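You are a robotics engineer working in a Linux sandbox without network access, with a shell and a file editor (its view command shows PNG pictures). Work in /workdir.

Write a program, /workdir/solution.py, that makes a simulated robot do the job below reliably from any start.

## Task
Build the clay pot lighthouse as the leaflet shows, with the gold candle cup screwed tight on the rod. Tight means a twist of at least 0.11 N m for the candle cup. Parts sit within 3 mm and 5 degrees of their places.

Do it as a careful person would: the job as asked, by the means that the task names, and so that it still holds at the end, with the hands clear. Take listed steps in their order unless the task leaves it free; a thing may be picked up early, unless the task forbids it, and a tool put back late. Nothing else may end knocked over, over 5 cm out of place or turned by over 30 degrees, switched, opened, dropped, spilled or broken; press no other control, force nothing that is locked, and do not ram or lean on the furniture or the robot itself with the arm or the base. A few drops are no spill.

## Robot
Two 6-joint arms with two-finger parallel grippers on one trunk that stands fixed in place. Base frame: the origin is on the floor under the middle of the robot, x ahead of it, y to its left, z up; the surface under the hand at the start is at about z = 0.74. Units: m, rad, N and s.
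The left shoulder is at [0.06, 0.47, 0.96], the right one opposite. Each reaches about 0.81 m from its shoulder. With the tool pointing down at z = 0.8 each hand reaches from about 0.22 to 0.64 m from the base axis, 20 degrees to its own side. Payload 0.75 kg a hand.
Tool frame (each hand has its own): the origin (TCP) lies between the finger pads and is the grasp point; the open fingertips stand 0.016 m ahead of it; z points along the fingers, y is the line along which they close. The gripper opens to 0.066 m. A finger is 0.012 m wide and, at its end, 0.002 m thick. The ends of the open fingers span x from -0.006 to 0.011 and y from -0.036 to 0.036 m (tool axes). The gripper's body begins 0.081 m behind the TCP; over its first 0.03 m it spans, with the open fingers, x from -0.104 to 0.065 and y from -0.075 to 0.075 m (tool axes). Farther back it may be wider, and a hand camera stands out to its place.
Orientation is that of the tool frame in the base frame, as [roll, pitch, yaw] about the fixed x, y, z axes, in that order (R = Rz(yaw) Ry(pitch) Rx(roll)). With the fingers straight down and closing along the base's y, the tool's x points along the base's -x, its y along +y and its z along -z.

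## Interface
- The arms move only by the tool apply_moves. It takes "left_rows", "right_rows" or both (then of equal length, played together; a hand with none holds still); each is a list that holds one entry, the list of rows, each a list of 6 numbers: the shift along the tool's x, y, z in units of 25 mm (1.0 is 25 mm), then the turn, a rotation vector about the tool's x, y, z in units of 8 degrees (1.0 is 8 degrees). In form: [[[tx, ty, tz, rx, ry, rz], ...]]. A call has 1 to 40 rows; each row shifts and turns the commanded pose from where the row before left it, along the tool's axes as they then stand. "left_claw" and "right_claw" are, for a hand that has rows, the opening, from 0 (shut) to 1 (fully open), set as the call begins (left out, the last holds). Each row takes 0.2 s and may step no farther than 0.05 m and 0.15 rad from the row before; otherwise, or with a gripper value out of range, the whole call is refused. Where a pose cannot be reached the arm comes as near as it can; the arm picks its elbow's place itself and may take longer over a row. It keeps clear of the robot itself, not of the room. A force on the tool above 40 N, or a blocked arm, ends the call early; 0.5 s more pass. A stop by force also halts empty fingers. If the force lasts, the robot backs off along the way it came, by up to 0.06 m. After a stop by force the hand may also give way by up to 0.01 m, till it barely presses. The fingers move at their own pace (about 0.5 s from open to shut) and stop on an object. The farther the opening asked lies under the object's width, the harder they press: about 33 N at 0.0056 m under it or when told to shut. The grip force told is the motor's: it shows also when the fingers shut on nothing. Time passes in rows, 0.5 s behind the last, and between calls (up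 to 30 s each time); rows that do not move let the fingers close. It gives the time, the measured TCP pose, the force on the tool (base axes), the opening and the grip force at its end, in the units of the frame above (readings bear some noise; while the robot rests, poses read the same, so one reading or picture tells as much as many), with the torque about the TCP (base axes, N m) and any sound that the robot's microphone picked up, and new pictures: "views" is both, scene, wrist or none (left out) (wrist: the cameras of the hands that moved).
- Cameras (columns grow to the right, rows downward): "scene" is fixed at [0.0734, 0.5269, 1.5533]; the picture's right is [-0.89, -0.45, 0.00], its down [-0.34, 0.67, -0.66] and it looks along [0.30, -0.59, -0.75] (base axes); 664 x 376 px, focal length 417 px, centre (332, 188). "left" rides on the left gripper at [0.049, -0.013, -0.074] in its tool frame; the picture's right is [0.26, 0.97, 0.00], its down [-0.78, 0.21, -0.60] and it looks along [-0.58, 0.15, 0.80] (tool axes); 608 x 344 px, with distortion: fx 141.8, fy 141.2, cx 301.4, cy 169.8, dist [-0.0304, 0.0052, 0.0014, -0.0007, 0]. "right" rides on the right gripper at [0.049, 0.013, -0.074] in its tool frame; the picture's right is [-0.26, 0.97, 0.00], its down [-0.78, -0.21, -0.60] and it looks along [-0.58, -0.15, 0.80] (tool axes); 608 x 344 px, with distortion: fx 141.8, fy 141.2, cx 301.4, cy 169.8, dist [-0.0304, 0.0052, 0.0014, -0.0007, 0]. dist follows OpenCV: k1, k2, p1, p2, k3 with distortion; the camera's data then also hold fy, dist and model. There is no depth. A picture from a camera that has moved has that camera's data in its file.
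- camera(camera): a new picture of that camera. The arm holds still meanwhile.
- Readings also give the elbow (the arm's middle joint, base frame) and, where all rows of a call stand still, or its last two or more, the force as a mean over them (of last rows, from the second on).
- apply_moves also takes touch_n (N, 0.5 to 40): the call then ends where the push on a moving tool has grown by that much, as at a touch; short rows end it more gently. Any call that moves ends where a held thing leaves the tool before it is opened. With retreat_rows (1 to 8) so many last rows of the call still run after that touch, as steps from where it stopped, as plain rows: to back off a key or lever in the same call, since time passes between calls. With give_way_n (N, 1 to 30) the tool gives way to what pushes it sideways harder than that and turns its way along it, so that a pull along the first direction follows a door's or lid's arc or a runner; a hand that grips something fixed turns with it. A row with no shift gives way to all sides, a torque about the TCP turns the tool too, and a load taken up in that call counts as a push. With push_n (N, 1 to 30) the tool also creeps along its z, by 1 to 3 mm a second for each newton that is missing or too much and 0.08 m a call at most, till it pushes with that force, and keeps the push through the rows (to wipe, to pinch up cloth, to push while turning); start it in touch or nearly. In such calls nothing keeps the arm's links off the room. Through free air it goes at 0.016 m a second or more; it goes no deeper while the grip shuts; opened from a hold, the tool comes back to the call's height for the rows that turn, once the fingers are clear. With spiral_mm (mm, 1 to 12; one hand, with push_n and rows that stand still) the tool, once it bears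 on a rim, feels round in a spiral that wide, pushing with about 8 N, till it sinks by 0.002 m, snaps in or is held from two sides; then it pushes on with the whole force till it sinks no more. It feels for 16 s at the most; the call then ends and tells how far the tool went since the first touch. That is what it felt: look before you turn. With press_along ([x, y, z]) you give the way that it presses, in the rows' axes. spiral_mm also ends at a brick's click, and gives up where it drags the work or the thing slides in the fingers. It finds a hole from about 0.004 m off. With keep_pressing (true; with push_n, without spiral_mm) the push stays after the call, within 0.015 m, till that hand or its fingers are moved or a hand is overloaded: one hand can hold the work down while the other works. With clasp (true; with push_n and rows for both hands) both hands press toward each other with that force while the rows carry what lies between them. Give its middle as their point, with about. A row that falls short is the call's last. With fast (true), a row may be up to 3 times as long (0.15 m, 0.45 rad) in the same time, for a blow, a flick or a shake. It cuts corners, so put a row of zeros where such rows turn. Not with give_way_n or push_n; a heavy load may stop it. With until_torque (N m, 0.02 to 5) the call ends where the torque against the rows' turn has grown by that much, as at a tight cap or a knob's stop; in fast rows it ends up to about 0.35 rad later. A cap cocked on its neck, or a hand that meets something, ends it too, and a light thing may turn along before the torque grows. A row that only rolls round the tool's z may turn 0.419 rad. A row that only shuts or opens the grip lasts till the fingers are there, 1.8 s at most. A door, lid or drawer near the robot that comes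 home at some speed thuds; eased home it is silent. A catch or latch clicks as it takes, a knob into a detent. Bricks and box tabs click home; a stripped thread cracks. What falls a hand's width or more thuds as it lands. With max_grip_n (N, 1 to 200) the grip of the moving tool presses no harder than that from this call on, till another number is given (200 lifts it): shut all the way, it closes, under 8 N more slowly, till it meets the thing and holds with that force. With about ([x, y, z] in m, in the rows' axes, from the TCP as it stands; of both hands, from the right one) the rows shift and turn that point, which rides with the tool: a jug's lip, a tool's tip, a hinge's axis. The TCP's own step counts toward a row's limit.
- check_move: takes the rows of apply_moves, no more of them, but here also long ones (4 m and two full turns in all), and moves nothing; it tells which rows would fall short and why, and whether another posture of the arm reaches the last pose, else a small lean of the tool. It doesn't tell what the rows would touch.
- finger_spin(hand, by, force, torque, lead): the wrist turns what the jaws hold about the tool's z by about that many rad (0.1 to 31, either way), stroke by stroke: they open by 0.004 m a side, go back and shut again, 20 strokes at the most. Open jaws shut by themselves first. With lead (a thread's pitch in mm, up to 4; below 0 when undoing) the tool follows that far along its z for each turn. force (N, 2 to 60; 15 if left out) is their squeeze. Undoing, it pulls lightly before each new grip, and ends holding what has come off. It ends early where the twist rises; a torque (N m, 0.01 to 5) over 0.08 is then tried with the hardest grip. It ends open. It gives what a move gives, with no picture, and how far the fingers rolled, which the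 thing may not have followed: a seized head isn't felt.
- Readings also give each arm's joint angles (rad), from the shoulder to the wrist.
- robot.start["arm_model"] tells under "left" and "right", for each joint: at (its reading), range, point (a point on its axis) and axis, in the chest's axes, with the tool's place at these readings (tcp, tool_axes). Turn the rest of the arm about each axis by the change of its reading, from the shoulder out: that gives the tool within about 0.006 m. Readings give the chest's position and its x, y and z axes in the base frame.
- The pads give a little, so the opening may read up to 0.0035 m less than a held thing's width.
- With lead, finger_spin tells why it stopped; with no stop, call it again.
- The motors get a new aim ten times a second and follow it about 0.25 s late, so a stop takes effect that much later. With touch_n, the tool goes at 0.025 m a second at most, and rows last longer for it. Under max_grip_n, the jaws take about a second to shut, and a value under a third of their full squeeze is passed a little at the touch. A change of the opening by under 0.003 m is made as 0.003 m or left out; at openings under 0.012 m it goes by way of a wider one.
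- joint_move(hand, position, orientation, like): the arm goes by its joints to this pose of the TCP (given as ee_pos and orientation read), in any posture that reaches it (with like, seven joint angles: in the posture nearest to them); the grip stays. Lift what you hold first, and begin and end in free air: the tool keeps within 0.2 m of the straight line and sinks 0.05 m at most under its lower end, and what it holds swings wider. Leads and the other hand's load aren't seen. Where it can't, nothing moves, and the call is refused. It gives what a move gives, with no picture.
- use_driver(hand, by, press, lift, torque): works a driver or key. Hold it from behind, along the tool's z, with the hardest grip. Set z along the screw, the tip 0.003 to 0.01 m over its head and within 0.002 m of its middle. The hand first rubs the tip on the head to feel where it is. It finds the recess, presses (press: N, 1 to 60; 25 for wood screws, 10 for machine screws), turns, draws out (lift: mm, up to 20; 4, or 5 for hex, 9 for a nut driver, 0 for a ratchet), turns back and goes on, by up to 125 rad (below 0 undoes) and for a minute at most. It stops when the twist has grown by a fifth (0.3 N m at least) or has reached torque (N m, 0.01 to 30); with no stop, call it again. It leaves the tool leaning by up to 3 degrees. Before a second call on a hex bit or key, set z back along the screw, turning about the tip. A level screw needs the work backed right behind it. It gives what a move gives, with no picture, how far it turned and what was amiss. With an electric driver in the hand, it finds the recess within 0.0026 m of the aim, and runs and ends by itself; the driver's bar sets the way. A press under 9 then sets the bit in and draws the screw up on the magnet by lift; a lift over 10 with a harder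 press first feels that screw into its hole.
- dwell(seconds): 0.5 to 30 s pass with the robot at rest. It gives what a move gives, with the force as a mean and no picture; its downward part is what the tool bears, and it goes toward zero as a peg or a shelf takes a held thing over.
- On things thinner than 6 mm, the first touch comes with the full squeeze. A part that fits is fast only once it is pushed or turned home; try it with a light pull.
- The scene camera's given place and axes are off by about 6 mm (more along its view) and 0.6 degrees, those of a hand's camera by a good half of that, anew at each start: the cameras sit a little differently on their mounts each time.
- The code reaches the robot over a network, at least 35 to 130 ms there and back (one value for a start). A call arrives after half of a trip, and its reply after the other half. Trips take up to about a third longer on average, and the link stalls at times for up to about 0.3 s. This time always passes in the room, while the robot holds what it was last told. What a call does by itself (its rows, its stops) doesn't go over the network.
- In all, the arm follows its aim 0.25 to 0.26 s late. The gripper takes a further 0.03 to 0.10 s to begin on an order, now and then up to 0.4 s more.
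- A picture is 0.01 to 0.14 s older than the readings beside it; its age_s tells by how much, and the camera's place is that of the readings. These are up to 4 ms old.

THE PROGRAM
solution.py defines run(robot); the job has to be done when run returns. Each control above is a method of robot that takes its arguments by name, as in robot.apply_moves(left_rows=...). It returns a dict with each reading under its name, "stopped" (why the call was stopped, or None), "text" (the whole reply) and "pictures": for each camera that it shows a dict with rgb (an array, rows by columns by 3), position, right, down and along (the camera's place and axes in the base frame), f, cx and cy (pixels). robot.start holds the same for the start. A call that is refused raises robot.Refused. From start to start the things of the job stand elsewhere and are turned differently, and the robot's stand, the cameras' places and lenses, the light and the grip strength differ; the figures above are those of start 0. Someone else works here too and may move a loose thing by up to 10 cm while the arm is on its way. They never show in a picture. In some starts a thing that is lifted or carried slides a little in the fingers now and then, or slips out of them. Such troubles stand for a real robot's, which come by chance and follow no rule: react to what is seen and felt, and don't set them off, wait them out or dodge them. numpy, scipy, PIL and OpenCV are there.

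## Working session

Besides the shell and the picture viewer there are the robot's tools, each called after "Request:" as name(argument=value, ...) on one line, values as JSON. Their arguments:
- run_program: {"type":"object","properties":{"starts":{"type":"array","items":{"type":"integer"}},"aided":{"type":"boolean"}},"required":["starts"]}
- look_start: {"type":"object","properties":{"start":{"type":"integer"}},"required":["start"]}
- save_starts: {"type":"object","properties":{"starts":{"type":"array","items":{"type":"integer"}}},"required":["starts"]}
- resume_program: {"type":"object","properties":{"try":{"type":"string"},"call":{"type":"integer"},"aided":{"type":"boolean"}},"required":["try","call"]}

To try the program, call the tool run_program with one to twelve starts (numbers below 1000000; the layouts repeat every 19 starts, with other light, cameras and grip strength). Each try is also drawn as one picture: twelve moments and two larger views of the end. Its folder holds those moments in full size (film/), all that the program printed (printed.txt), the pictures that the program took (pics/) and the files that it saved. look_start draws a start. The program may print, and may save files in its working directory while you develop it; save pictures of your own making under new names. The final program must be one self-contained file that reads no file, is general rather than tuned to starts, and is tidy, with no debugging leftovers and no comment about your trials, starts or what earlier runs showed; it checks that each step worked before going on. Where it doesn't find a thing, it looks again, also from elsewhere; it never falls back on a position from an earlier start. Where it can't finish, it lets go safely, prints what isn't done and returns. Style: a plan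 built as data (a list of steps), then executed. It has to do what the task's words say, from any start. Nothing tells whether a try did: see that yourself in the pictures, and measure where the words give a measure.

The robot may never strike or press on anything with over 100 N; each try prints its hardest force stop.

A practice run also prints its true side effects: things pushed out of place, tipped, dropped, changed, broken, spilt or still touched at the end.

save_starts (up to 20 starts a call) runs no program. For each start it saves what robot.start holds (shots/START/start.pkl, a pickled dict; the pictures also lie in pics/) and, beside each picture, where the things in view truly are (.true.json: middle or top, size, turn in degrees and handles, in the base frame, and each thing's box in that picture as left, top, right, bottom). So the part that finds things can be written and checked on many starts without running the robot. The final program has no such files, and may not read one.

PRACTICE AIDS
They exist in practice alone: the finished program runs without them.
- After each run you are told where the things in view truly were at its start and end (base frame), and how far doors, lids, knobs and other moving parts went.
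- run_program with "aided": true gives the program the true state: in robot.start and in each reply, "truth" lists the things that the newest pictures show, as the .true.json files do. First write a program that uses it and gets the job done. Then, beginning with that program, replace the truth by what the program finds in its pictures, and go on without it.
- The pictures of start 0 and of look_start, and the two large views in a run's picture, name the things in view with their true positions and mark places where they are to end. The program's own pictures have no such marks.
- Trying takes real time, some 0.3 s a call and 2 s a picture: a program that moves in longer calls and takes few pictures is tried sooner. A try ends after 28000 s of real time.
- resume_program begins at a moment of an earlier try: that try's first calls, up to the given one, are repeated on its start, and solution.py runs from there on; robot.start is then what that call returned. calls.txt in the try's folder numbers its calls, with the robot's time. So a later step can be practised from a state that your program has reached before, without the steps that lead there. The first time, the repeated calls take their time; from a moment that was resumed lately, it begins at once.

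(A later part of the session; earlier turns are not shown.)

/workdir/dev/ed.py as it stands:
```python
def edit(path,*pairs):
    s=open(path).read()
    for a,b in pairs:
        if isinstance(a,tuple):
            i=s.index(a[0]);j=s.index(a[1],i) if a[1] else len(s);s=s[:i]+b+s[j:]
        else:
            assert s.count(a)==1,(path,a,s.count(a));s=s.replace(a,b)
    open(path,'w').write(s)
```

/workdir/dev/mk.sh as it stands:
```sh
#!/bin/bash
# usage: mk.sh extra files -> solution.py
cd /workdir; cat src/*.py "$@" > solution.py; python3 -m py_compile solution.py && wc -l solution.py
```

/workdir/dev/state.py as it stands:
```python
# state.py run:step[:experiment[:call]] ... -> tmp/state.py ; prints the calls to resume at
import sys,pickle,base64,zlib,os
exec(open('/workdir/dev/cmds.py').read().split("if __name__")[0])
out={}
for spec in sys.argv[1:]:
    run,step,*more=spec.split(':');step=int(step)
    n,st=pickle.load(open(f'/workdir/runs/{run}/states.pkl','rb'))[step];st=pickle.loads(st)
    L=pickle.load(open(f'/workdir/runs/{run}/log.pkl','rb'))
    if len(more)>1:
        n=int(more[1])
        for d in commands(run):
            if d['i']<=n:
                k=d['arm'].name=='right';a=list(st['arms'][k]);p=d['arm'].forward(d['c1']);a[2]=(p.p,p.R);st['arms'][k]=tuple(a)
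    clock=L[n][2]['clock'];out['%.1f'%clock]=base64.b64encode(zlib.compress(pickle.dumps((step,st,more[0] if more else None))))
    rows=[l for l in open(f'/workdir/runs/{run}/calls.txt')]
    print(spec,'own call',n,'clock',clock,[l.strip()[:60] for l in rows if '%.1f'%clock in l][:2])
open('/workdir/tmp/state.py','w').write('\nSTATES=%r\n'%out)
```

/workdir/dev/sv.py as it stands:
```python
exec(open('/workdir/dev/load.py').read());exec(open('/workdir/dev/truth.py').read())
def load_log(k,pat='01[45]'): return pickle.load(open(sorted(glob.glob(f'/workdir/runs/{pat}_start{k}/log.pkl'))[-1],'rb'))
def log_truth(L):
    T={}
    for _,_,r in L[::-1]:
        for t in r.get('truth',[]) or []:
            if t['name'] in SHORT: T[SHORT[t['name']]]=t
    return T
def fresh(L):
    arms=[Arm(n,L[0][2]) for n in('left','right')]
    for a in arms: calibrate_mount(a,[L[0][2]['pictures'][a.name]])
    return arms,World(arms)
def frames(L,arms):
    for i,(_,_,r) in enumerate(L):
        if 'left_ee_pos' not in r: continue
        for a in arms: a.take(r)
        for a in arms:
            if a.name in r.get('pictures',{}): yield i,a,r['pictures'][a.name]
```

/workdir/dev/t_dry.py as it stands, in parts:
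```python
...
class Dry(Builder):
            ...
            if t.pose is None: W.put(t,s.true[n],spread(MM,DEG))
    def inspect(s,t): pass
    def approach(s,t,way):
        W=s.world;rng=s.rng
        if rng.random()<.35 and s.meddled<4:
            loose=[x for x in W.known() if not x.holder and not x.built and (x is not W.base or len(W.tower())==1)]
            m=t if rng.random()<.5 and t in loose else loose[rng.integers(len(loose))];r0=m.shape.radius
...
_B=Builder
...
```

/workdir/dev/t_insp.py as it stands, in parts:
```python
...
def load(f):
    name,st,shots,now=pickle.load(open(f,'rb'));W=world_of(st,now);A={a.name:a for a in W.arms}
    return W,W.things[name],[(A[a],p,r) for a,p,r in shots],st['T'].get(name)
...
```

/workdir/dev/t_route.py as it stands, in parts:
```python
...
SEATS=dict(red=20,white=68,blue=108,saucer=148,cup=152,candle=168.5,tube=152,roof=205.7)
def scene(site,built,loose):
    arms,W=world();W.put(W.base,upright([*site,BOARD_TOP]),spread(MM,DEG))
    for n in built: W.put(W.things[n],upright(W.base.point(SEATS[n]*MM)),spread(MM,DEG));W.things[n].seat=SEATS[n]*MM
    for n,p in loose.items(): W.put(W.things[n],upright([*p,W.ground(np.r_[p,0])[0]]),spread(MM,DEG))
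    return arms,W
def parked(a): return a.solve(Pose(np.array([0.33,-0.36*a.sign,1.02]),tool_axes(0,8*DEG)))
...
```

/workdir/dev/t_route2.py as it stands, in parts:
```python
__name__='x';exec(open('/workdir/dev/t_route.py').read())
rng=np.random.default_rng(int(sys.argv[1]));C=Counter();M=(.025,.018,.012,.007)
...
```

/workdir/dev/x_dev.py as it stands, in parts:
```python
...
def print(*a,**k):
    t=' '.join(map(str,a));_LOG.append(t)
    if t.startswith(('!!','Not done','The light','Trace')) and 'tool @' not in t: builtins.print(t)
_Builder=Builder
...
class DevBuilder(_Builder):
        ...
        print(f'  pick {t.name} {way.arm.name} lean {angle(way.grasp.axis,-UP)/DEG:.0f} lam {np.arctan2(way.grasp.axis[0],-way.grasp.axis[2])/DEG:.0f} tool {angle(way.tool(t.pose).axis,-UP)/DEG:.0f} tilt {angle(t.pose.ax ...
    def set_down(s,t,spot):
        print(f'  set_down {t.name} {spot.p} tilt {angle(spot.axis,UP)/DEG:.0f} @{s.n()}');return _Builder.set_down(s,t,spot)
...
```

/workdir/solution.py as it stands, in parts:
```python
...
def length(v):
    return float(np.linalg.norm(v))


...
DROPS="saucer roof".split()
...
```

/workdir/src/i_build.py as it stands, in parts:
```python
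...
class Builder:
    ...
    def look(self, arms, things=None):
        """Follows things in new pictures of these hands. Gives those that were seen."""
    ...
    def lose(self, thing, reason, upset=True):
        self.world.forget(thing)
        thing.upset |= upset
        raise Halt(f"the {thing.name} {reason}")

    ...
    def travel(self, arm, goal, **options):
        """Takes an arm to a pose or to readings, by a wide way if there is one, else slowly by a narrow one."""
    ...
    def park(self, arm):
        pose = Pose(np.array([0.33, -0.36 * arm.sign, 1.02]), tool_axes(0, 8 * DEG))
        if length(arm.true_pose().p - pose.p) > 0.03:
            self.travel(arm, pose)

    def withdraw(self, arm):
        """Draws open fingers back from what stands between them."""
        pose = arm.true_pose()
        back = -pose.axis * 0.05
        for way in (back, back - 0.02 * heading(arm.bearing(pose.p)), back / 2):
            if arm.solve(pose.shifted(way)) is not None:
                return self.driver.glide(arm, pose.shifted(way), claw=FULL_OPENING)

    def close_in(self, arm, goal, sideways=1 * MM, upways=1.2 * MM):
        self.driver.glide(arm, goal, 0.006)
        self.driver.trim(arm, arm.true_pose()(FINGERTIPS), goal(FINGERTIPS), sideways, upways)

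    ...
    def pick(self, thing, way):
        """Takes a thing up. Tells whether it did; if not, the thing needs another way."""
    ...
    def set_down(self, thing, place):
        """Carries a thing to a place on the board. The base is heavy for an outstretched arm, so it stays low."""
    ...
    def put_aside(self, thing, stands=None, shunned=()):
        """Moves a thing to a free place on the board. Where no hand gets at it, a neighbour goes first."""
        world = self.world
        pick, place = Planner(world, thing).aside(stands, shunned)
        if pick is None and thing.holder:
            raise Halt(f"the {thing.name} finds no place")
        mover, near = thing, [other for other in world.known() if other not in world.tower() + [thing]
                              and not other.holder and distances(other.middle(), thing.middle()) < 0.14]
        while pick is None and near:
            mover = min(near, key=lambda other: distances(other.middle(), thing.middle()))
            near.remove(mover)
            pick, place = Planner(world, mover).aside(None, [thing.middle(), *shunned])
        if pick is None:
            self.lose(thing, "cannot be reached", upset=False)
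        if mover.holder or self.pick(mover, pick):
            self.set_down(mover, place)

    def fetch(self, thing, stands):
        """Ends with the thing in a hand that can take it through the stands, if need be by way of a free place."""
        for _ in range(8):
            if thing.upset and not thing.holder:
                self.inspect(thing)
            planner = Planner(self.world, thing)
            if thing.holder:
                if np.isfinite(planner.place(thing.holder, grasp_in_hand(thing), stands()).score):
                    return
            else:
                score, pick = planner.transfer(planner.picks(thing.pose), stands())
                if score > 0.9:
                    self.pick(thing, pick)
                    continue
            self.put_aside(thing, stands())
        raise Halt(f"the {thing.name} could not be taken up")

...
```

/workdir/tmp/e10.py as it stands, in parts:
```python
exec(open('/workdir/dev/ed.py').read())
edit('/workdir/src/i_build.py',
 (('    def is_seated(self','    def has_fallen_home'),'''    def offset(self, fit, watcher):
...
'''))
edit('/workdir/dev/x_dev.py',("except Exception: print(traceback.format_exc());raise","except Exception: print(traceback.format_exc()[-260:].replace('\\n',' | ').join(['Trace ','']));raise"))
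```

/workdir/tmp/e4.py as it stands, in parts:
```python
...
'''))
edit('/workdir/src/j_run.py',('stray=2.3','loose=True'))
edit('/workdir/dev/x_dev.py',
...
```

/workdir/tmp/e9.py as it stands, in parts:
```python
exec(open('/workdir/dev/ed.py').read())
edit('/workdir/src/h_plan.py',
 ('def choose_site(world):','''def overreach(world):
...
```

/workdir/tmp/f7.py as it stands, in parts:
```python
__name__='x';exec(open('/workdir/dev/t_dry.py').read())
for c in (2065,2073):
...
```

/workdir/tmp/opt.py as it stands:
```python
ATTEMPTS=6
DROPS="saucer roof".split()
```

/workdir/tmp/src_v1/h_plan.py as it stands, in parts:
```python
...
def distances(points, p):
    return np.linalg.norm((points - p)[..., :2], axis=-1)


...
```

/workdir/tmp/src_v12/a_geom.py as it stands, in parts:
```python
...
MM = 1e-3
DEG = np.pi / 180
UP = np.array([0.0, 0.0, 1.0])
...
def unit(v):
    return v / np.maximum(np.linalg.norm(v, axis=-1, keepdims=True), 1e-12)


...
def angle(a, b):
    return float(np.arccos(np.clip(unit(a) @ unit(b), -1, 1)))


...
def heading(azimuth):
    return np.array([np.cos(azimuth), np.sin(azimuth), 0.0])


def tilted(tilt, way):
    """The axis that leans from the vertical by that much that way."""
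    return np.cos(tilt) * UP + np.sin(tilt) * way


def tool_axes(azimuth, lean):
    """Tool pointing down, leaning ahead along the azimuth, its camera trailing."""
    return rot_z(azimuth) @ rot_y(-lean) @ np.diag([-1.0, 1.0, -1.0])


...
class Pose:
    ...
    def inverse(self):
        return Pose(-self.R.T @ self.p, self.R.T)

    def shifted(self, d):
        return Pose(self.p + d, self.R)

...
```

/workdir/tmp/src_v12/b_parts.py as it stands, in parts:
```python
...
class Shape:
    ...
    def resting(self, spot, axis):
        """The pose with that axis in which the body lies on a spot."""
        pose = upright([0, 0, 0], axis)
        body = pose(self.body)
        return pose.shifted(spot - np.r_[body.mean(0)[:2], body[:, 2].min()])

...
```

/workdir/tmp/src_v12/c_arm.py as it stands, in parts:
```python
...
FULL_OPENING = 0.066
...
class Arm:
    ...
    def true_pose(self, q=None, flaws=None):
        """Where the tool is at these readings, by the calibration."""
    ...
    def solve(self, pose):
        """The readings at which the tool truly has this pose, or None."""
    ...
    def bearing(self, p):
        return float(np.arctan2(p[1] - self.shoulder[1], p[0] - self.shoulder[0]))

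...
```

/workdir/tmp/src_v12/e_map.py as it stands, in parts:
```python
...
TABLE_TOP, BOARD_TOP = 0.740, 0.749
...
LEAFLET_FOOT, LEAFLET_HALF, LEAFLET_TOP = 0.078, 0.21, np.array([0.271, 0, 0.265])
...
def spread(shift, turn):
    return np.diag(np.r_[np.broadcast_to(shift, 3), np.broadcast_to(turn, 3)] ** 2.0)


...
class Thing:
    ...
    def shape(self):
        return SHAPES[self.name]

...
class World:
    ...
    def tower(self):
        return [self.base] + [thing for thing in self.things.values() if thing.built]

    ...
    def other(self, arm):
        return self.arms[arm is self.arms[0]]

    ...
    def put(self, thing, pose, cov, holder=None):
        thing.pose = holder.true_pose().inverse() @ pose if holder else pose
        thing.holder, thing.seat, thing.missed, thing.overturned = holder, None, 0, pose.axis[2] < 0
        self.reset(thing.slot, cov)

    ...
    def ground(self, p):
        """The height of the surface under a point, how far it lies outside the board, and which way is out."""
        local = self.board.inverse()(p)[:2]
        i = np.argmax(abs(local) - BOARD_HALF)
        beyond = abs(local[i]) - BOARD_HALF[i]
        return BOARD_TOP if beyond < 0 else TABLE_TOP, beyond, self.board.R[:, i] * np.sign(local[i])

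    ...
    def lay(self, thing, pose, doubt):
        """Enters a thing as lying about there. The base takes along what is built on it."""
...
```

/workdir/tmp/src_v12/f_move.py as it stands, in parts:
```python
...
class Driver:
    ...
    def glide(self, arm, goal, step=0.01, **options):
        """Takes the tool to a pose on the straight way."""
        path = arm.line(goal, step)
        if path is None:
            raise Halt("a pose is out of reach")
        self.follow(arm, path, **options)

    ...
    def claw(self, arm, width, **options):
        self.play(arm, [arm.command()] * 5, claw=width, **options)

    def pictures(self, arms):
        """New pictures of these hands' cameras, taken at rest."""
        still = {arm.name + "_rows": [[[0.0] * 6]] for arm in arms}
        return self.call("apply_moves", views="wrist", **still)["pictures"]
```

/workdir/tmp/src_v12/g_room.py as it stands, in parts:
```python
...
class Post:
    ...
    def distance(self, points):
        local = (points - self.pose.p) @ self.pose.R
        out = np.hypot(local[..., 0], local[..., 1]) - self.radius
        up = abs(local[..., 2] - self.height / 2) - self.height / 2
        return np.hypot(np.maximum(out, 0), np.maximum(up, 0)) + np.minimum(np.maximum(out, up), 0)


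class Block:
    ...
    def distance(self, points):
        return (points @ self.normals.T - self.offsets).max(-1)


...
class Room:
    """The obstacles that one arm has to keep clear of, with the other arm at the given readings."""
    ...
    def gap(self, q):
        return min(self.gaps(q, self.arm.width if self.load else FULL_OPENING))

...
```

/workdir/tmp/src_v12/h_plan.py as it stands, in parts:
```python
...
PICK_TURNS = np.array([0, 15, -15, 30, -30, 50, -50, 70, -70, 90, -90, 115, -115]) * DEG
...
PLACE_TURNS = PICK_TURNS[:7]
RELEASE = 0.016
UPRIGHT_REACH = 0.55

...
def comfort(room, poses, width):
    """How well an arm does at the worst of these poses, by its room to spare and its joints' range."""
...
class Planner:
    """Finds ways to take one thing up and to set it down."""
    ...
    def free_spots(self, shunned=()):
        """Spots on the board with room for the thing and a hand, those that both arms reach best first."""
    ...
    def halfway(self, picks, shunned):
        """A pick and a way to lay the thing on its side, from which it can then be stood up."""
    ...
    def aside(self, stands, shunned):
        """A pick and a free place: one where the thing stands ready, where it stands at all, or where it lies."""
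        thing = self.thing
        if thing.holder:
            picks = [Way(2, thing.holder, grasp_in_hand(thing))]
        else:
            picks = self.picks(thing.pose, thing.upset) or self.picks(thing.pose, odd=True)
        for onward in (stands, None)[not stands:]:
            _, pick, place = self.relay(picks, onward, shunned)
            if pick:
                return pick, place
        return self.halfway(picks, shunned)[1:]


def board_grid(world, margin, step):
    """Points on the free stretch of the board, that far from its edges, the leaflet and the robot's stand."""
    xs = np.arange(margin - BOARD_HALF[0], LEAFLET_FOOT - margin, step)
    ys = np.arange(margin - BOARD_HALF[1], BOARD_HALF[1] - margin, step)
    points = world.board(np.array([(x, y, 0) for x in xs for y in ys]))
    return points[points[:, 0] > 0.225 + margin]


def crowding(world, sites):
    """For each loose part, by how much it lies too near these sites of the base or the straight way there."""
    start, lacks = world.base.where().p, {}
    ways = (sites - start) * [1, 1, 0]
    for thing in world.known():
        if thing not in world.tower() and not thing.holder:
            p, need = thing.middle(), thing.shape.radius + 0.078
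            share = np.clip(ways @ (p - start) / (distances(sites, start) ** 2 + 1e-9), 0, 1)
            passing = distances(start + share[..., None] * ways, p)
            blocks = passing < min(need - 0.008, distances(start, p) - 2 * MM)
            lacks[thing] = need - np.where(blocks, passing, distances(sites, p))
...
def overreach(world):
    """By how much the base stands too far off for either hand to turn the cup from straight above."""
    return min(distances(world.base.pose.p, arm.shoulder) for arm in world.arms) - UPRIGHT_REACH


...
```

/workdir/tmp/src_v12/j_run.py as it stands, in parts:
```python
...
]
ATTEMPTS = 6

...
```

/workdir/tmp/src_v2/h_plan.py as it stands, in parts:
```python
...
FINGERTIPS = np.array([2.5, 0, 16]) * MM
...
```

View /workdir/runs/042_start231/film.png

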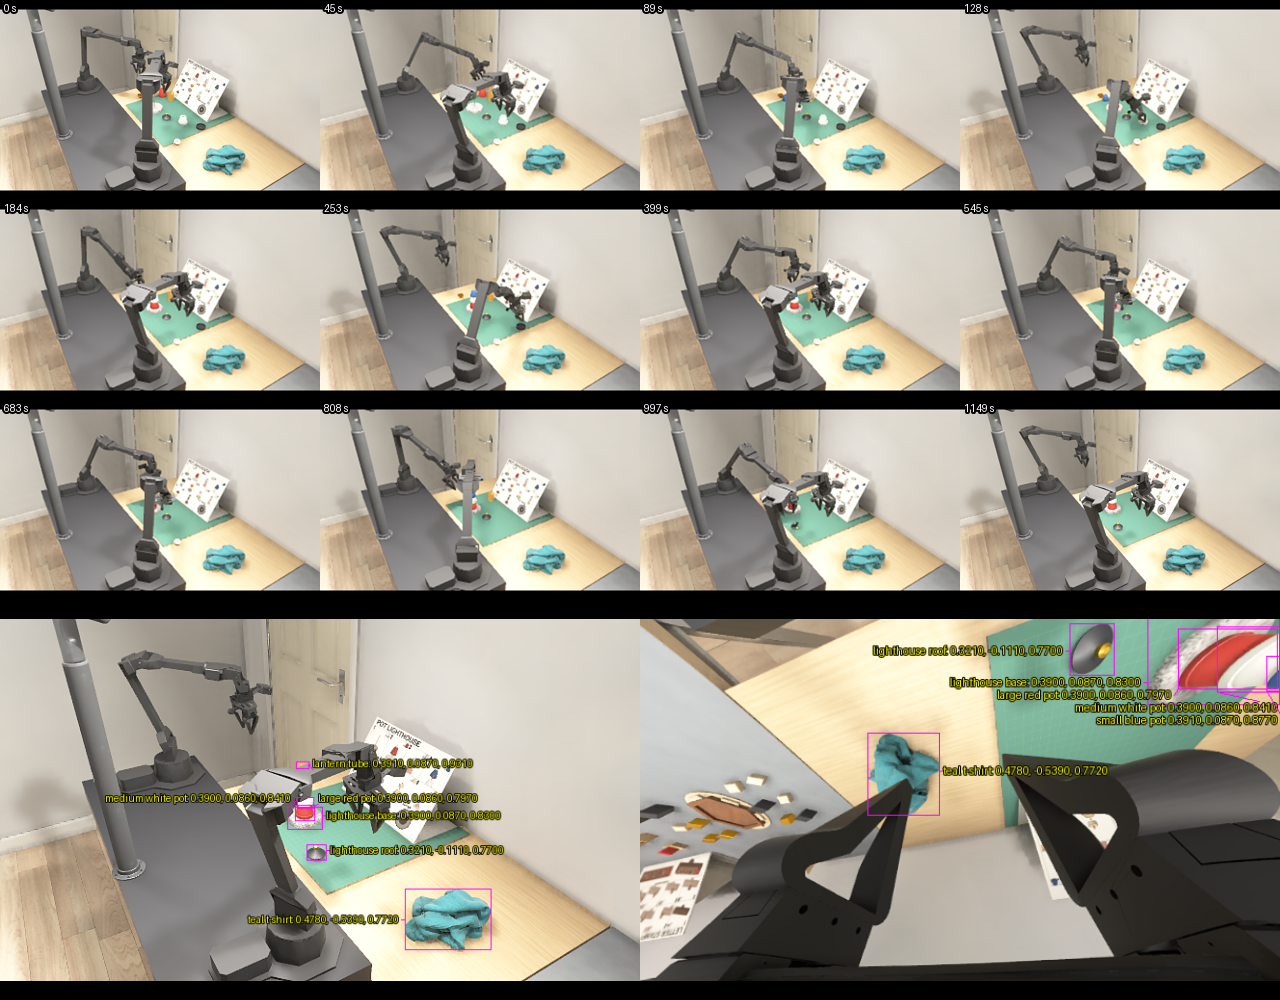

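```bash
cd /workdir && cat > tmp/e11.py <<'EOF'
exec(open('/workdir/dev/ed.py').read())
edit('/workdir/src/h_plan.py',
 ('''        return self.halfway(picks, shunned)[1:]
''','''        return self.halfway(picks, shunned)[1:]

    def push(self):
        """An arm and three poses, above, behind and ahead, by which shut fingers push the thing toward free room."""
        world, thing, best = self.world, self.thing, (-np.inf, None, None)
        middle, body, spots = thing.middle(), thing.pose(thing.shape.body), np.array(self.free_spots())
        for way, arm in itertools.product(map(heading, np.arange(24) * np.pi / 12), world.arms):
            if not len(spots) or way @ unit((middle - world.base.pose.p) * [1, 1, 0]) < 0:
                continue
            start = middle + (((body - middle) @ way).min() - 0.013) * way
            start[2] = max(world.ground(p)[0] for p in (start, start + PUSH * way)) + 6 * MM
            astray, whole = distances(spots, middle + PUSH * way).min(), Room(world, arm, postures=[])
            for lean, turn in itertools.product(np.array([0, 15, 30, 45]) * DEG, PICK_TURNS):
                R = tool_axes(arm.bearing(start) + turn, lean)
                poses = [Pose(start + d - R @ FINGERTIPS, R) for d in (0.08 * UP, 0, PUSH * way)]
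                score = comfort(whole, poses[1::-1], 0)
                if score - 20 * astray > best[0]:
                    score = min(score, comfort(self.rooms[arm.name], poses[2:], 0)) - 20 * astray
                    best = max(best, (score, arm, poses), key=lambda entry: entry[0])
        return best[1:]
'''),
 ('RELEASE = 0.016\n','RELEASE, PUSH = 0.016, 0.07\n'))
edit('/workdir/src/i_build.py',
 (('    def withdraw(self','    def close_in('),'''    def withdraw(self, arm):
        """Draws open fingers back from what stands between them, straight if there is room behind the hand."""
        pose, room = arm.true_pose(), Room(self.world, arm)
        back = -pose.axis * 0.05
        ways = back, back - 0.02 * heading(arm.bearing(pose.p)), back / 2, 0.05 * UP
        goals = [goal for goal in map(pose.shifted, ways) if arm.solve(goal) is not None]
        if goals:
            goal = max(goals, key=lambda goal: min(room.gap(arm.solve(goal)), 4 * MM))
            self.driver.glide(arm, goal, claw=FULL_OPENING)

'''),
 ('''        if pick is None:
            self.lose(thing, "cannot be reached", upset=False)
        if mover.holder or self.pick(mover, pick):
            self.set_down(mover, place)
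''','''        if pick is None:
            self.push_free(thing)
        elif mover.holder or self.pick(mover, pick):
            self.set_down(mover, place)

    def push_free(self, thing):
        """Pushes a thing that no grasp gets at along the ground, once it has been seen from nearby."""
        world = self.world
        arm, poses = Planner(world, thing).push() if thing.upset and thing is not world.base else (None, None)
        if arm is None:
            self.lose(thing, "cannot be reached", upset=thing is not world.base)
        above, behind, ahead = poses
        self.park(world.other(arm))
        self.travel(arm, above, claw=0, max_grip_n=12)
        self.look([arm], world.tower())
        self.close_in(arm, behind, 2 * MM, 2 * MM)
        self.driver.glide(arm, ahead, 0.003)
        self.driver.glide(arm, above)
        self.driver.claw(arm, FULL_OPENING)
        world.lay(thing, thing.pose.shifted(0.7 * (ahead.p - behind.p)), 0.02)
'''))
edit('/workdir/src/j_run.py',('ATTEMPTS = 6','ATTEMPTS = 8'))
EOF
python3 tmp/e11.py; cat > dev/t_push.py <<'EOF'
# how often a part that leans on the base, or lies near the stand, can be gripped or at least pushed
__name__='x';exec(open('/workdir/dev/t_route.py').read())
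rng=np.random.default_rng(int(sys.argv[1]));C=Counter();t0=time.time()
while time.time()-t0<float(sys.argv[2]):
    site=np.array([rng.uniform(.32,.46),rng.uniform(-.14,.14)]);k=rng.integers(1,8);name=list(SEATS)[k]
    arms,W=scene(site,list(SEATS)[:k],{})
    if overreach(W)>0: continue
    for a in arms: a.q=parked(a);a.width=FULL_OPENING
    t=W.things[name];out=heading(rng.uniform(0,7));kind=rng.choice(['lean','beside','stand'])
    if kind=='lean':
        name='saucer';t=W.things[name];arms,W=scene(site,list(SEATS)[:3],{});t=W.things[name]
        for a in arms: a.q=parked(a);a.width=FULL_OPENING
        ax=tilted(28*DEG,out)*rng.choice([1,-1]);pose=t.shape.resting(W.base.pose.p+.061*out,ax)
    else:
        tilt=rng.choice([0,*t.shape.side_tilts,np.pi*(name not in('roof','tube','candle'))]);ax=tilted(tilt,heading(rng.uniform(0,7)))
        pose=t.shape.resting(np.array([0,0,BOARD_TOP]),ax);b=pose(t.shape.body)
        pose=pose.shifted(W.base.pose.p*[1,1,0]+(.062-(b@out).min())*out) if kind=='beside' else pose.shifted([.19-b[:,0].min(),rng.uniform(-.2,.2),0])
    if W.board.inverse()(pose.p)[0]>LEAFLET_FOOT-.035: continue
    W.put(t,pose,spread(MM,DEG));t.upset=True;P=Planner(W,t);t1=time.time()
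    if P.aside(None,())[0] is not None: C[kind,'grip']+=1;continue
    t2=time.time();arm,poses=P.push();C[kind,'push' if arm else 'none']+=1
    print(kind,name,'tilt %.0f'%(angle(ax,UP)/DEG),site,t.middle(),'%.0fs+%.0fs'%(t2-t1,time.time()-t2),*([arm.name,poses[2].p-poses[1].p,'lean %.0f'%(angle(poses[0].axis,-UP)/DEG)] if arm else ['NONE']),flush=True)
print(sorted((str(k[0]),k[1],v) for k,v in C.items()))
EOF
export OMP_NUM_THREADS=1; python3 dev/t_push.py 0 300 > tmp/o1.txt 2>&1 & python3 dev/t_push.py 1 300 > tmp/o2.txt 2>&1; wait; tail -n 32 tmp/o1.txt; tail -n 1 tmp/o2.txt
```

```text
lean saucer tilt 28 [ 0.409 -0.064] [ 0.47  -0.057  0.768] 1s+1s NONE
lean saucer tilt 152 [0.337 0.048] [ 0.326 -0.012  0.768] 1s+1s right [-0.07  0.    0.  ] lean 30
beside candle tilt 0 [0.339 0.062] [0.27  0.021 0.765] 1s+1s right [-0.049  0.049  0.   ] lean 45
stand blue tilt 180 [ 0.367 -0.098] [ 0.216 -0.179  0.769] 30s+1s right [-0.035  0.061  0.   ] lean 45
lean saucer tilt 152 [ 0.377 -0.084] [ 0.34  -0.133  0.768] 1s+1s right [-0.061  0.035  0.   ] lean 30
lean saucer tilt 28 [ 0.414 -0.084] [ 0.472 -0.065  0.768] 1s+1s NONE
beside blue tilt 180 [0.445 0.09 ] [0.44  0.178 0.769] 38s+1s left [-0.068  0.018  0.   ] lean 30
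lean saucer tilt 152 [0.357 0.011] [0.297 0.013 0.768] 1s+1s NONE
lean saucer tilt 152 [ 0.399 -0.068] [ 0.391 -0.007  0.768] 1s+1s left [0.068 0.018 0.   ] lean 30
lean saucer tilt 152 [ 0.352 -0.105] [ 0.317 -0.155  0.768] 1s+1s right [-0.061  0.035  0.   ] lean 30
stand cup tilt 90 [ 0.36  -0.024] [0.211 0.02  0.77 ] 1s+1s right [0.018 0.068 0.   ] lean 30
lean saucer tilt 152 [ 0.321 -0.038] [ 0.373 -0.006  0.768] 1s+1s left [ 0.049 -0.049  0.   ] lean 45
lean saucer tilt 152 [0.358 0.102] [0.418 0.095 0.768] 1s+1s left [ 0.   -0.07  0.  ] lean 30
stand blue tilt 180 [ 0.42  -0.093] [0.216 0.031 0.769] 48s+1s right [0.035 0.061 0.   ] lean 45
lean saucer tilt 152 [0.346 0.048] [0.309 0.001 0.768] 1s+1s right [-0.061  0.035  0.   ] lean 30
lean saucer tilt 152 [0.391 0.081] [0.439 0.118 0.768] 0s+1s left [ 0.049 -0.049  0.   ] lean 30
lean saucer tilt 152 [0.425 0.116] [0.366 0.104 0.768] 1s+1s left [-0.018  0.068  0.   ] lean 30
stand blue tilt 180 [ 0.418 -0.058] [ 0.216 -0.171  0.769] 30s+1s right [-0.035  0.061  0.   ] lean 45
stand roof tilt 127 [ 0.344 -0.03 ] [ 0.212 -0.148  0.766] 1s+1s right [ 0.   -0.07  0.  ] lean 15
lean saucer tilt 28 [ 0.422 -0.062] [ 0.481 -0.076  0.768] 1s+1s NONE
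lean saucer tilt 152 [0.388 0.112] [0.438 0.146 0.768] 1s+1s left [ 0.049 -0.049  0.   ] lean 30
[('beside', 'grip', 12), ('beside', 'push', 2), ('lean', 'grip', 5), ('lean', 'none', 4), ('lean', 'push', 10), ('stand', 'grip', 13), ('stand', 'push', 5)]
[('beside', 'grip', 11), ('beside', 'push', 4), ('lean', 'grip', 12), ('lean', 'none', 1), ('lean', 'push', 5), ('stand', 'grip', 17), ('stand', 'none', 1), ('stand', 'push', 4)]
```

```bash
cd /workdir && cat > tmp/e12.py <<'EOF'
exec(open('/workdir/dev/ed.py').read())
edit('/workdir/src/h_plan.py',
 (('    def push(self):','\n\ndef board_grid'),'''    def push(self):
        """An arm and three poses, above, behind and ahead, by which shut fingers push the thing into the open."""
        world, thing, best = self.world, self.thing, (-np.inf, None, None)
        middle, body = thing.middle(), thing.pose(thing.shape.body)
        for way, arm in itertools.product(map(heading, np.arange(24) * np.pi / 12), world.arms):
            room, whole = self.rooms[arm.name], Room(world, arm, postures=[])
            track = middle + np.outer([0, 0.3, 1], PUSH * way)
            now, soon, free = np.min([solid.distance(track) for solid in room.solids], 0)
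            if soon < now - 1 * MM or free < now + 0.015:
                continue
            start = middle + (((body - middle) @ way).min() - 0.013) * way
            start[2] = max(world.ground(p)[0] for p in (start, start + PUSH * way)) + 6 * MM
            for lean, turn in itertools.product(np.array([0, 15, 30, 44, 57]) * DEG, PICK_TURNS):
                R = tool_axes(arm.bearing(start) + turn, lean)
                poses = [Pose(start + d - R @ FINGERTIPS, R) for d in (0.08 * UP, 0, PUSH * way)]
                score = comfort(whole, poses[1::-1], 0)
                if score + 20 * free > best[0]:
                    score = min(score, comfort(room, poses[2:], 0)) + 20 * free
                    best = max(best, (score, arm, poses), key=lambda entry: entry[0])
        return best[1:]
'''))
EOF
python3 tmp/e12.py; export OMP_NUM_THREADS=1; python3 dev/t_push.py 0 300 > tmp/o1.txt 2>&1 & python3 dev/t_push.py 1 300 > tmp/o2.txt 2>&1; wait; tail -n 24 tmp/o1.txt; tail -n 1 tmp/o2.txt; python3 - <<'EOF'
import pickle
for r in ('042_start249','042_start231'):
    print(r,{k:v[0] for k,v in pickle.load(open(f'/workdir/runs/{r}/states.pkl','rb')).items()})
EOF
ls runs/042_start249 runs/042_start231
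```

```text
beside candle tilt 0 [0.339 0.062] [0.27  0.021 0.765] 1s+1s NONE
stand blue tilt 180 [ 0.367 -0.098] [ 0.216 -0.179  0.769] 25s+0s right [0.018 0.068 0.   ] lean 44
lean saucer tilt 152 [ 0.377 -0.084] [ 0.34  -0.133  0.768] 0s+1s right [-0.061  0.035  0.   ] lean 30
lean saucer tilt 28 [ 0.414 -0.084] [ 0.472 -0.065  0.768] 1s+0s NONE
beside blue tilt 180 [0.445 0.09 ] [0.44  0.178 0.769] 28s+0s left [-0.061  0.035  0.   ] lean 30
lean saucer tilt 152 [0.357 0.011] [0.297 0.013 0.768] 0s+1s NONE
lean saucer tilt 152 [ 0.399 -0.068] [ 0.391 -0.007  0.768] 0s+1s left [-0.07  0.    0.  ] lean 30
lean saucer tilt 152 [ 0.352 -0.105] [ 0.317 -0.155  0.768] 0s+1s right [-0.061  0.035  0.   ] lean 30
stand cup tilt 90 [ 0.36  -0.024] [0.211 0.02  0.77 ] 1s+1s left [ 0.018 -0.068  0.   ] lean 30
lean saucer tilt 152 [ 0.321 -0.038] [ 0.373 -0.006  0.768] 0s+1s left [ 0.049 -0.049  0.   ] lean 44
lean saucer tilt 152 [0.358 0.102] [0.418 0.095 0.768] 0s+1s left [ 0.   -0.07  0.  ] lean 30
stand blue tilt 180 [ 0.42  -0.093] [0.216 0.031 0.769] 36s+1s left [ 0.018 -0.068  0.   ] lean 44
lean saucer tilt 152 [0.346 0.048] [0.309 0.001 0.768] 1s+1s right [-0.061  0.035  0.   ] lean 30
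lean saucer tilt 152 [0.391 0.081] [0.439 0.118 0.768] 1s+1s left [ 0.049 -0.049  0.   ] lean 30
lean saucer tilt 152 [0.425 0.116] [0.366 0.104 0.768] 1s+1s left [-0.018  0.068  0.   ] lean 30
stand blue tilt 180 [ 0.418 -0.058] [ 0.216 -0.171  0.769] 25s+0s right [0.018 0.068 0.   ] lean 44
stand roof tilt 127 [ 0.344 -0.03 ] [ 0.212 -0.148  0.766] 1s+1s right [0.018 0.068 0.   ] lean 44
lean saucer tilt 28 [ 0.422 -0.062] [ 0.481 -0.076  0.768] 1s+0s NONE
lean saucer tilt 152 [0.388 0.112] [0.438 0.146 0.768] 0s+1s left [ 0.049 -0.049  0.   ] lean 30
lean saucer tilt 28 [ 0.387 -0.068] [ 0.448 -0.061  0.768] 1s+1s right [0.   0.07 0.  ] lean 30
stand candle tilt 90 [0.347 0.133] [ 0.197 -0.106  0.768] 1s+1s NONE
lean saucer tilt 152 [0.345 0.07 ] [0.285 0.079 0.768] 0s+1s NONE
stand blue tilt 180 [0.402 0.128] [0.216 0.193 0.769] 33s+1s left [ 0.018 -0.068  0.   ] lean 44
[('beside', 'grip', 13), ('beside', 'none', 1), ('beside', 'push', 1), ('lean', 'grip', 7), ('lean', 'none', 5), ('lean', 'push', 11), ('stand', 'grip', 17), ('stand', 'none', 1), ('stand', 'push', 6)]
[('beside', 'grip', 20), ('beside', 'none', 2), ('beside', 'push', 3), ('lean', 'grip', 17), ('lean', 'none', 2), ('lean', 'push', 7), ('stand', 'grip', 22), ('stand', 'none', 5), ('stand', 'push', 3)]
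042_start249 {0: 0, 1: 20, 2: 45, 3: 92, 4: 139, 5: 185}
042_start231 {0: 0, 2: 20, 3: 71, 4: 115, 5: 156, 6: 229, 7: 273, 8: 529, 9: 569, 10: 625}
runs/042_start231:
calls.txt
dev.txt
film
film.png
first.pkl
inspect181.pkl
inspect660.pkl
inspect696.pkl
log.pkl
pics
printed.txt
solution.py
states.pkl
views.pkl

runs/042_start249:
calls.txt
dev.txt
film
film.png
first.pkl
inspect222.pkl
inspect259.pkl
inspect280.pkl
inspect301.pkl
inspect322.pkl
log.pkl
pics
printed.txt
solution.py
states.pkl
views.pkl
```

```bash
cd /workdir && cat > dev/state2.py <<'EOF'
# state2.py run:inspectN:call ... -> tmp/state.py (resume at the end of an inspection)
import sys,pickle,base64,zlib
out={}
for spec in sys.argv[1:]:
    run,ins,n=spec.split(':');st=pickle.load(open(f'/workdir/runs/{run}/{ins}.pkl','rb'))[1]
    L=pickle.load(open(f'/workdir/runs/{run}/log.pkl','rb'));clock=L[int(n)][2]['clock']
    out['%.1f'%clock]=base64.b64encode(zlib.compress(pickle.dumps((0,st,None))))
    print(spec,clock,[l.strip()[:60] for l in open(f'/workdir/runs/{run}/calls.txt') if '%.1f'%clock in l][:2])
open('/workdir/tmp/state.py','w').write('\nSTATES=%r\n'%out)
EOF
python3 dev/state2.py 042_start249:inspect259:275 042_start231:inspect696:706; printf 'ATTEMPTS=8\nLAST=10\n' > tmp/opt.py
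python3 - <<'EOF'
exec(open('/workdir/dev/ed.py').read())
edit('/workdir/dev/x_dev.py',("    def set_down(s,t,spot):","""    def push_free(s,t):
        n=s.n();c=s.driver.robot.T.get(t.name,{}).get('centre');b=s.driver.robot.T.get('base',{}).get('centre')
        try: _Builder.push_free(s,t)
        finally: s.driver.pictures(s.arms);T=s.driver.robot.T;print(f'!! push {t.name} @{n}-{s.n()} {c} -> {T.get(t.name,{}).get("centre")} tilt {T.get(t.name,{}).get("tilt")} base {b} -> {T.get("base",{}).get("centre")}')
    def set_down(s,t,spot):"""))
EOF
dev/mk.sh dev/x_common.py tmp/opt.py tmp/state.py dev/x_dev.py
```

```text
042_start249:inspect259:275 453.8 ['275 453.8 s apply_moves']
042_start231:inspect696:706 1062.1 ['706 1062.1 s apply_moves']
2545 solution.py
```

Request:
resume_program(try="042_start249", call=275, aided=true)

```text
start 249: the program ran to its end; ended at 1485 s after 672 calls; force stops 0; side effects: none; picture: runs/043_start249/film.png
truly, at the start (base frame, m): lighthouse base middle [0.425, -0.043, 0.83], turned -91.0 degrees; large red pot middle [0.504, 0.201, 0.777], turned 145.0 degrees; medium white pot middle [0.358, -0.183, 0.773], turned -37.0 degrees; small blue pot middle [0.308, -0.061, 0.769], turned 45.0 degrees; gallery saucer middle [0.47, -0.197, 0.755], turned 23.0 degrees; battery candle middle [0.532, -0.391, 0.756], turned 174.0 degrees; lantern tube middle [0.391, 0.116, 0.779], turned 28.0 degrees; lighthouse roof middle [0.414, -0.385, 0.761], turned -23.0 degrees; candle cup middle [0.402, 0.251, 0.751], turned -112.0 degrees; lighthouse project board middle [0.505, -0.044, 0.744], turned -91.0 degrees; lighthouse leaflet middle [0.678, -0.046, 0.882], turned -91.0 degrees
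truly, at the end (base frame, m): lighthouse base middle [0.408, -0.081, 0.83], turned -101.0 degrees; large red pot middle [0.408, -0.082, 0.797], turned 59.0 degrees; medium white pot middle [0.407, -0.082, 0.841], turned -39.0 degrees; small blue pot middle [0.407, -0.082, 0.877], turned 26.0 degrees; gallery saucer middle [0.408, -0.082, 0.903], turned -166.0 degrees; lantern tube middle [0.408, -0.081, 0.931], turned 14.0 degrees; lighthouse roof middle [0.407, -0.081, 0.976], turned 11.0 degrees; lighthouse project board middle [0.505, -0.044, 0.744], turned -91.0 degrees; lighthouse leaflet middle [0.678, -0.046, 0.882], turned -91.0 degrees
!! push saucer @36-44 [0.431, -0.13, 0.768] -> [0.489, -0.112, 0.764] tilt 162 base [0.412, -0.072, 0.83] -> [0.412, -0.072, 0.83]
The lighthouse is built.
```

Request:
resume_program(try="042_start231", call=706, aided=true)

```text
start 231: the program ran to its end; ended at 1280 s after 123 calls; force stops 0; side effects: none; picture: runs/044_start231/film.png
truly, at the start (base frame, m): lighthouse base middle [0.406, 0.086, 0.83], turned 62.0 degrees; large red pot middle [0.552, 0.217, 0.777], turned -101.0 degrees; medium white pot middle [0.485, -0.147, 0.773], turned 141.0 degrees; small blue pot middle [0.411, 0.227, 0.769], turned -82.0 degrees; gallery saucer middle [0.552, -0.246, 0.755], turned 7.0 degrees; battery candle middle [0.344, -0.291, 0.761], turned -112.0 degrees; lantern tube middle [0.57, 0.13, 0.779], turned 167.0 degrees; lighthouse roof middle [0.422, -0.05, 0.77], turned 109.0 degrees; candle cup middle [0.403, 0.294, 0.751], turned 85.0 degrees; lighthouse project board middle [0.538, -0.014, 0.744], turned -89.0 degrees; lighthouse leaflet middle [0.712, -0.013, 0.882], turned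 -89.0 degrees
truly, at the end (base frame, m): lighthouse base middle [0.391, 0.087, 0.83], turned 37.0 degrees; large red pot middle [0.39, 0.086, 0.797], turned -167.0 degrees; medium white pot middle [0.39, 0.086, 0.841], turned -173.0 degrees; small blue pot middle [0.391, 0.087, 0.877], turned -124.0 degrees; gallery saucer middle [0.39, 0.088, 0.903], turned 74.0 degrees; lantern tube middle [0.39, 0.088, 0.931], turned 150.0 degrees; lighthouse roof middle [0.391, 0.087, 0.976], turned -64.0 degrees; lighthouse project board middle [0.538, -0.014, 0.744], turned -89.0 degrees; lighthouse leaflet middle [0.712, -0.013, 0.882], turned -89.0 degrees
!! put the roof on the tube: the roof cannot be set down as it is held @44
The lighthouse is built.
```

```bash
cd /workdir; rm -rf tmp/src_v13; cp -r src tmp/src_v13; python3 - <<'EOF'
s=open('/workdir/dev/t_dry.py').read()
if 'def withdraw' not in s:
    s=s.replace("    def inspect(s,t): pass\n","""    def inspect(s,t): pass
    def withdraw(s,arm):
        p=arm.true_pose();_B.withdraw(s,arm);d=arm.true_pose().p-p.p
        if length(d+p.axis*.05)>.002 and arm.solve(p.shifted(-p.axis*.05)) is not None: s.notes.append(f'other way {s.cur.name} {d}')
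""",1);open('/workdir/dev/t_dry.py','w').write(s)
EOF
export OMP_NUM_THREADS=1; python3 dev/t_dry.py 4000 400 > tmp/o1.txt 2>&1 & python3 dev/t_dry.py 5000 400 > tmp/o2.txt 2>&1; wait; cat tmp/o1.txt tmp/o2.txt | cut -c1-300; dev/mk.sh; awk 'length>120{print "long line "FNR}' solution.py; cp solution.py tmp/solution_v13.py; grep -c "DevBuilder\|DROPS\|truth" solution.py
```

```text
4002 layout 12 OK 13 picks 7s [('Could not put on the red pot: the base has been moved too far off', 1)] []
4035 layout 7 OK 11 picks 7s [('Could not put on the red pot: the base has been moved too far off', 1), ('Could not set up the base: something is in the way', 2)] ['withdraw red gap -35', 'other way red [ 0.   -0.    0.05]', 'withdraw red gap -22', 'other way red [-0.   -0.    0.05]', 'set_down red 
4036 layout 8 OK 13 picks 7s [('Could not set up the base: something is in the way', 1)] ['narrow 18']
4066 layout 0 OK 12 picks 7s [] ['narrow 18', 'narrow 18']
layouts 19 cases 69 failed 0
5019 layout 3 OK 11 picks 6s [] ['narrow 18', 'narrow 18']
5023 layout 7 OK 11 picks 5s [] ['narrow 18']
5054 layout 0 OK 11 picks 5s [] ['narrow 18']
5057 layout 3 OK 10 picks 5s [] ['narrow 18', 'narrow 18']
layouts 19 cases 71 failed 0
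2386 solution.py
0
```

```bash
cd /workdir && cmp solution.py tmp/solution_v13.py && echo same && wc -l solution.py && python3 -c "import ast;ast.parse(open('solution.py').read())" && cat src/*.py | cmp - solution.py; ls; cat dev/mk.sh
```

```text
same
2386 solution.py
__pycache__
dev
montage.py
pics
runs
shots
solution.py
src
start0
tmp
#!/bin/bash
# usage: mk.sh extra files -> solution.py
cd /workdir; cat src/*.py "$@" > solution.py; python3 -m py_compile solution.py && wc -l solution.py
```

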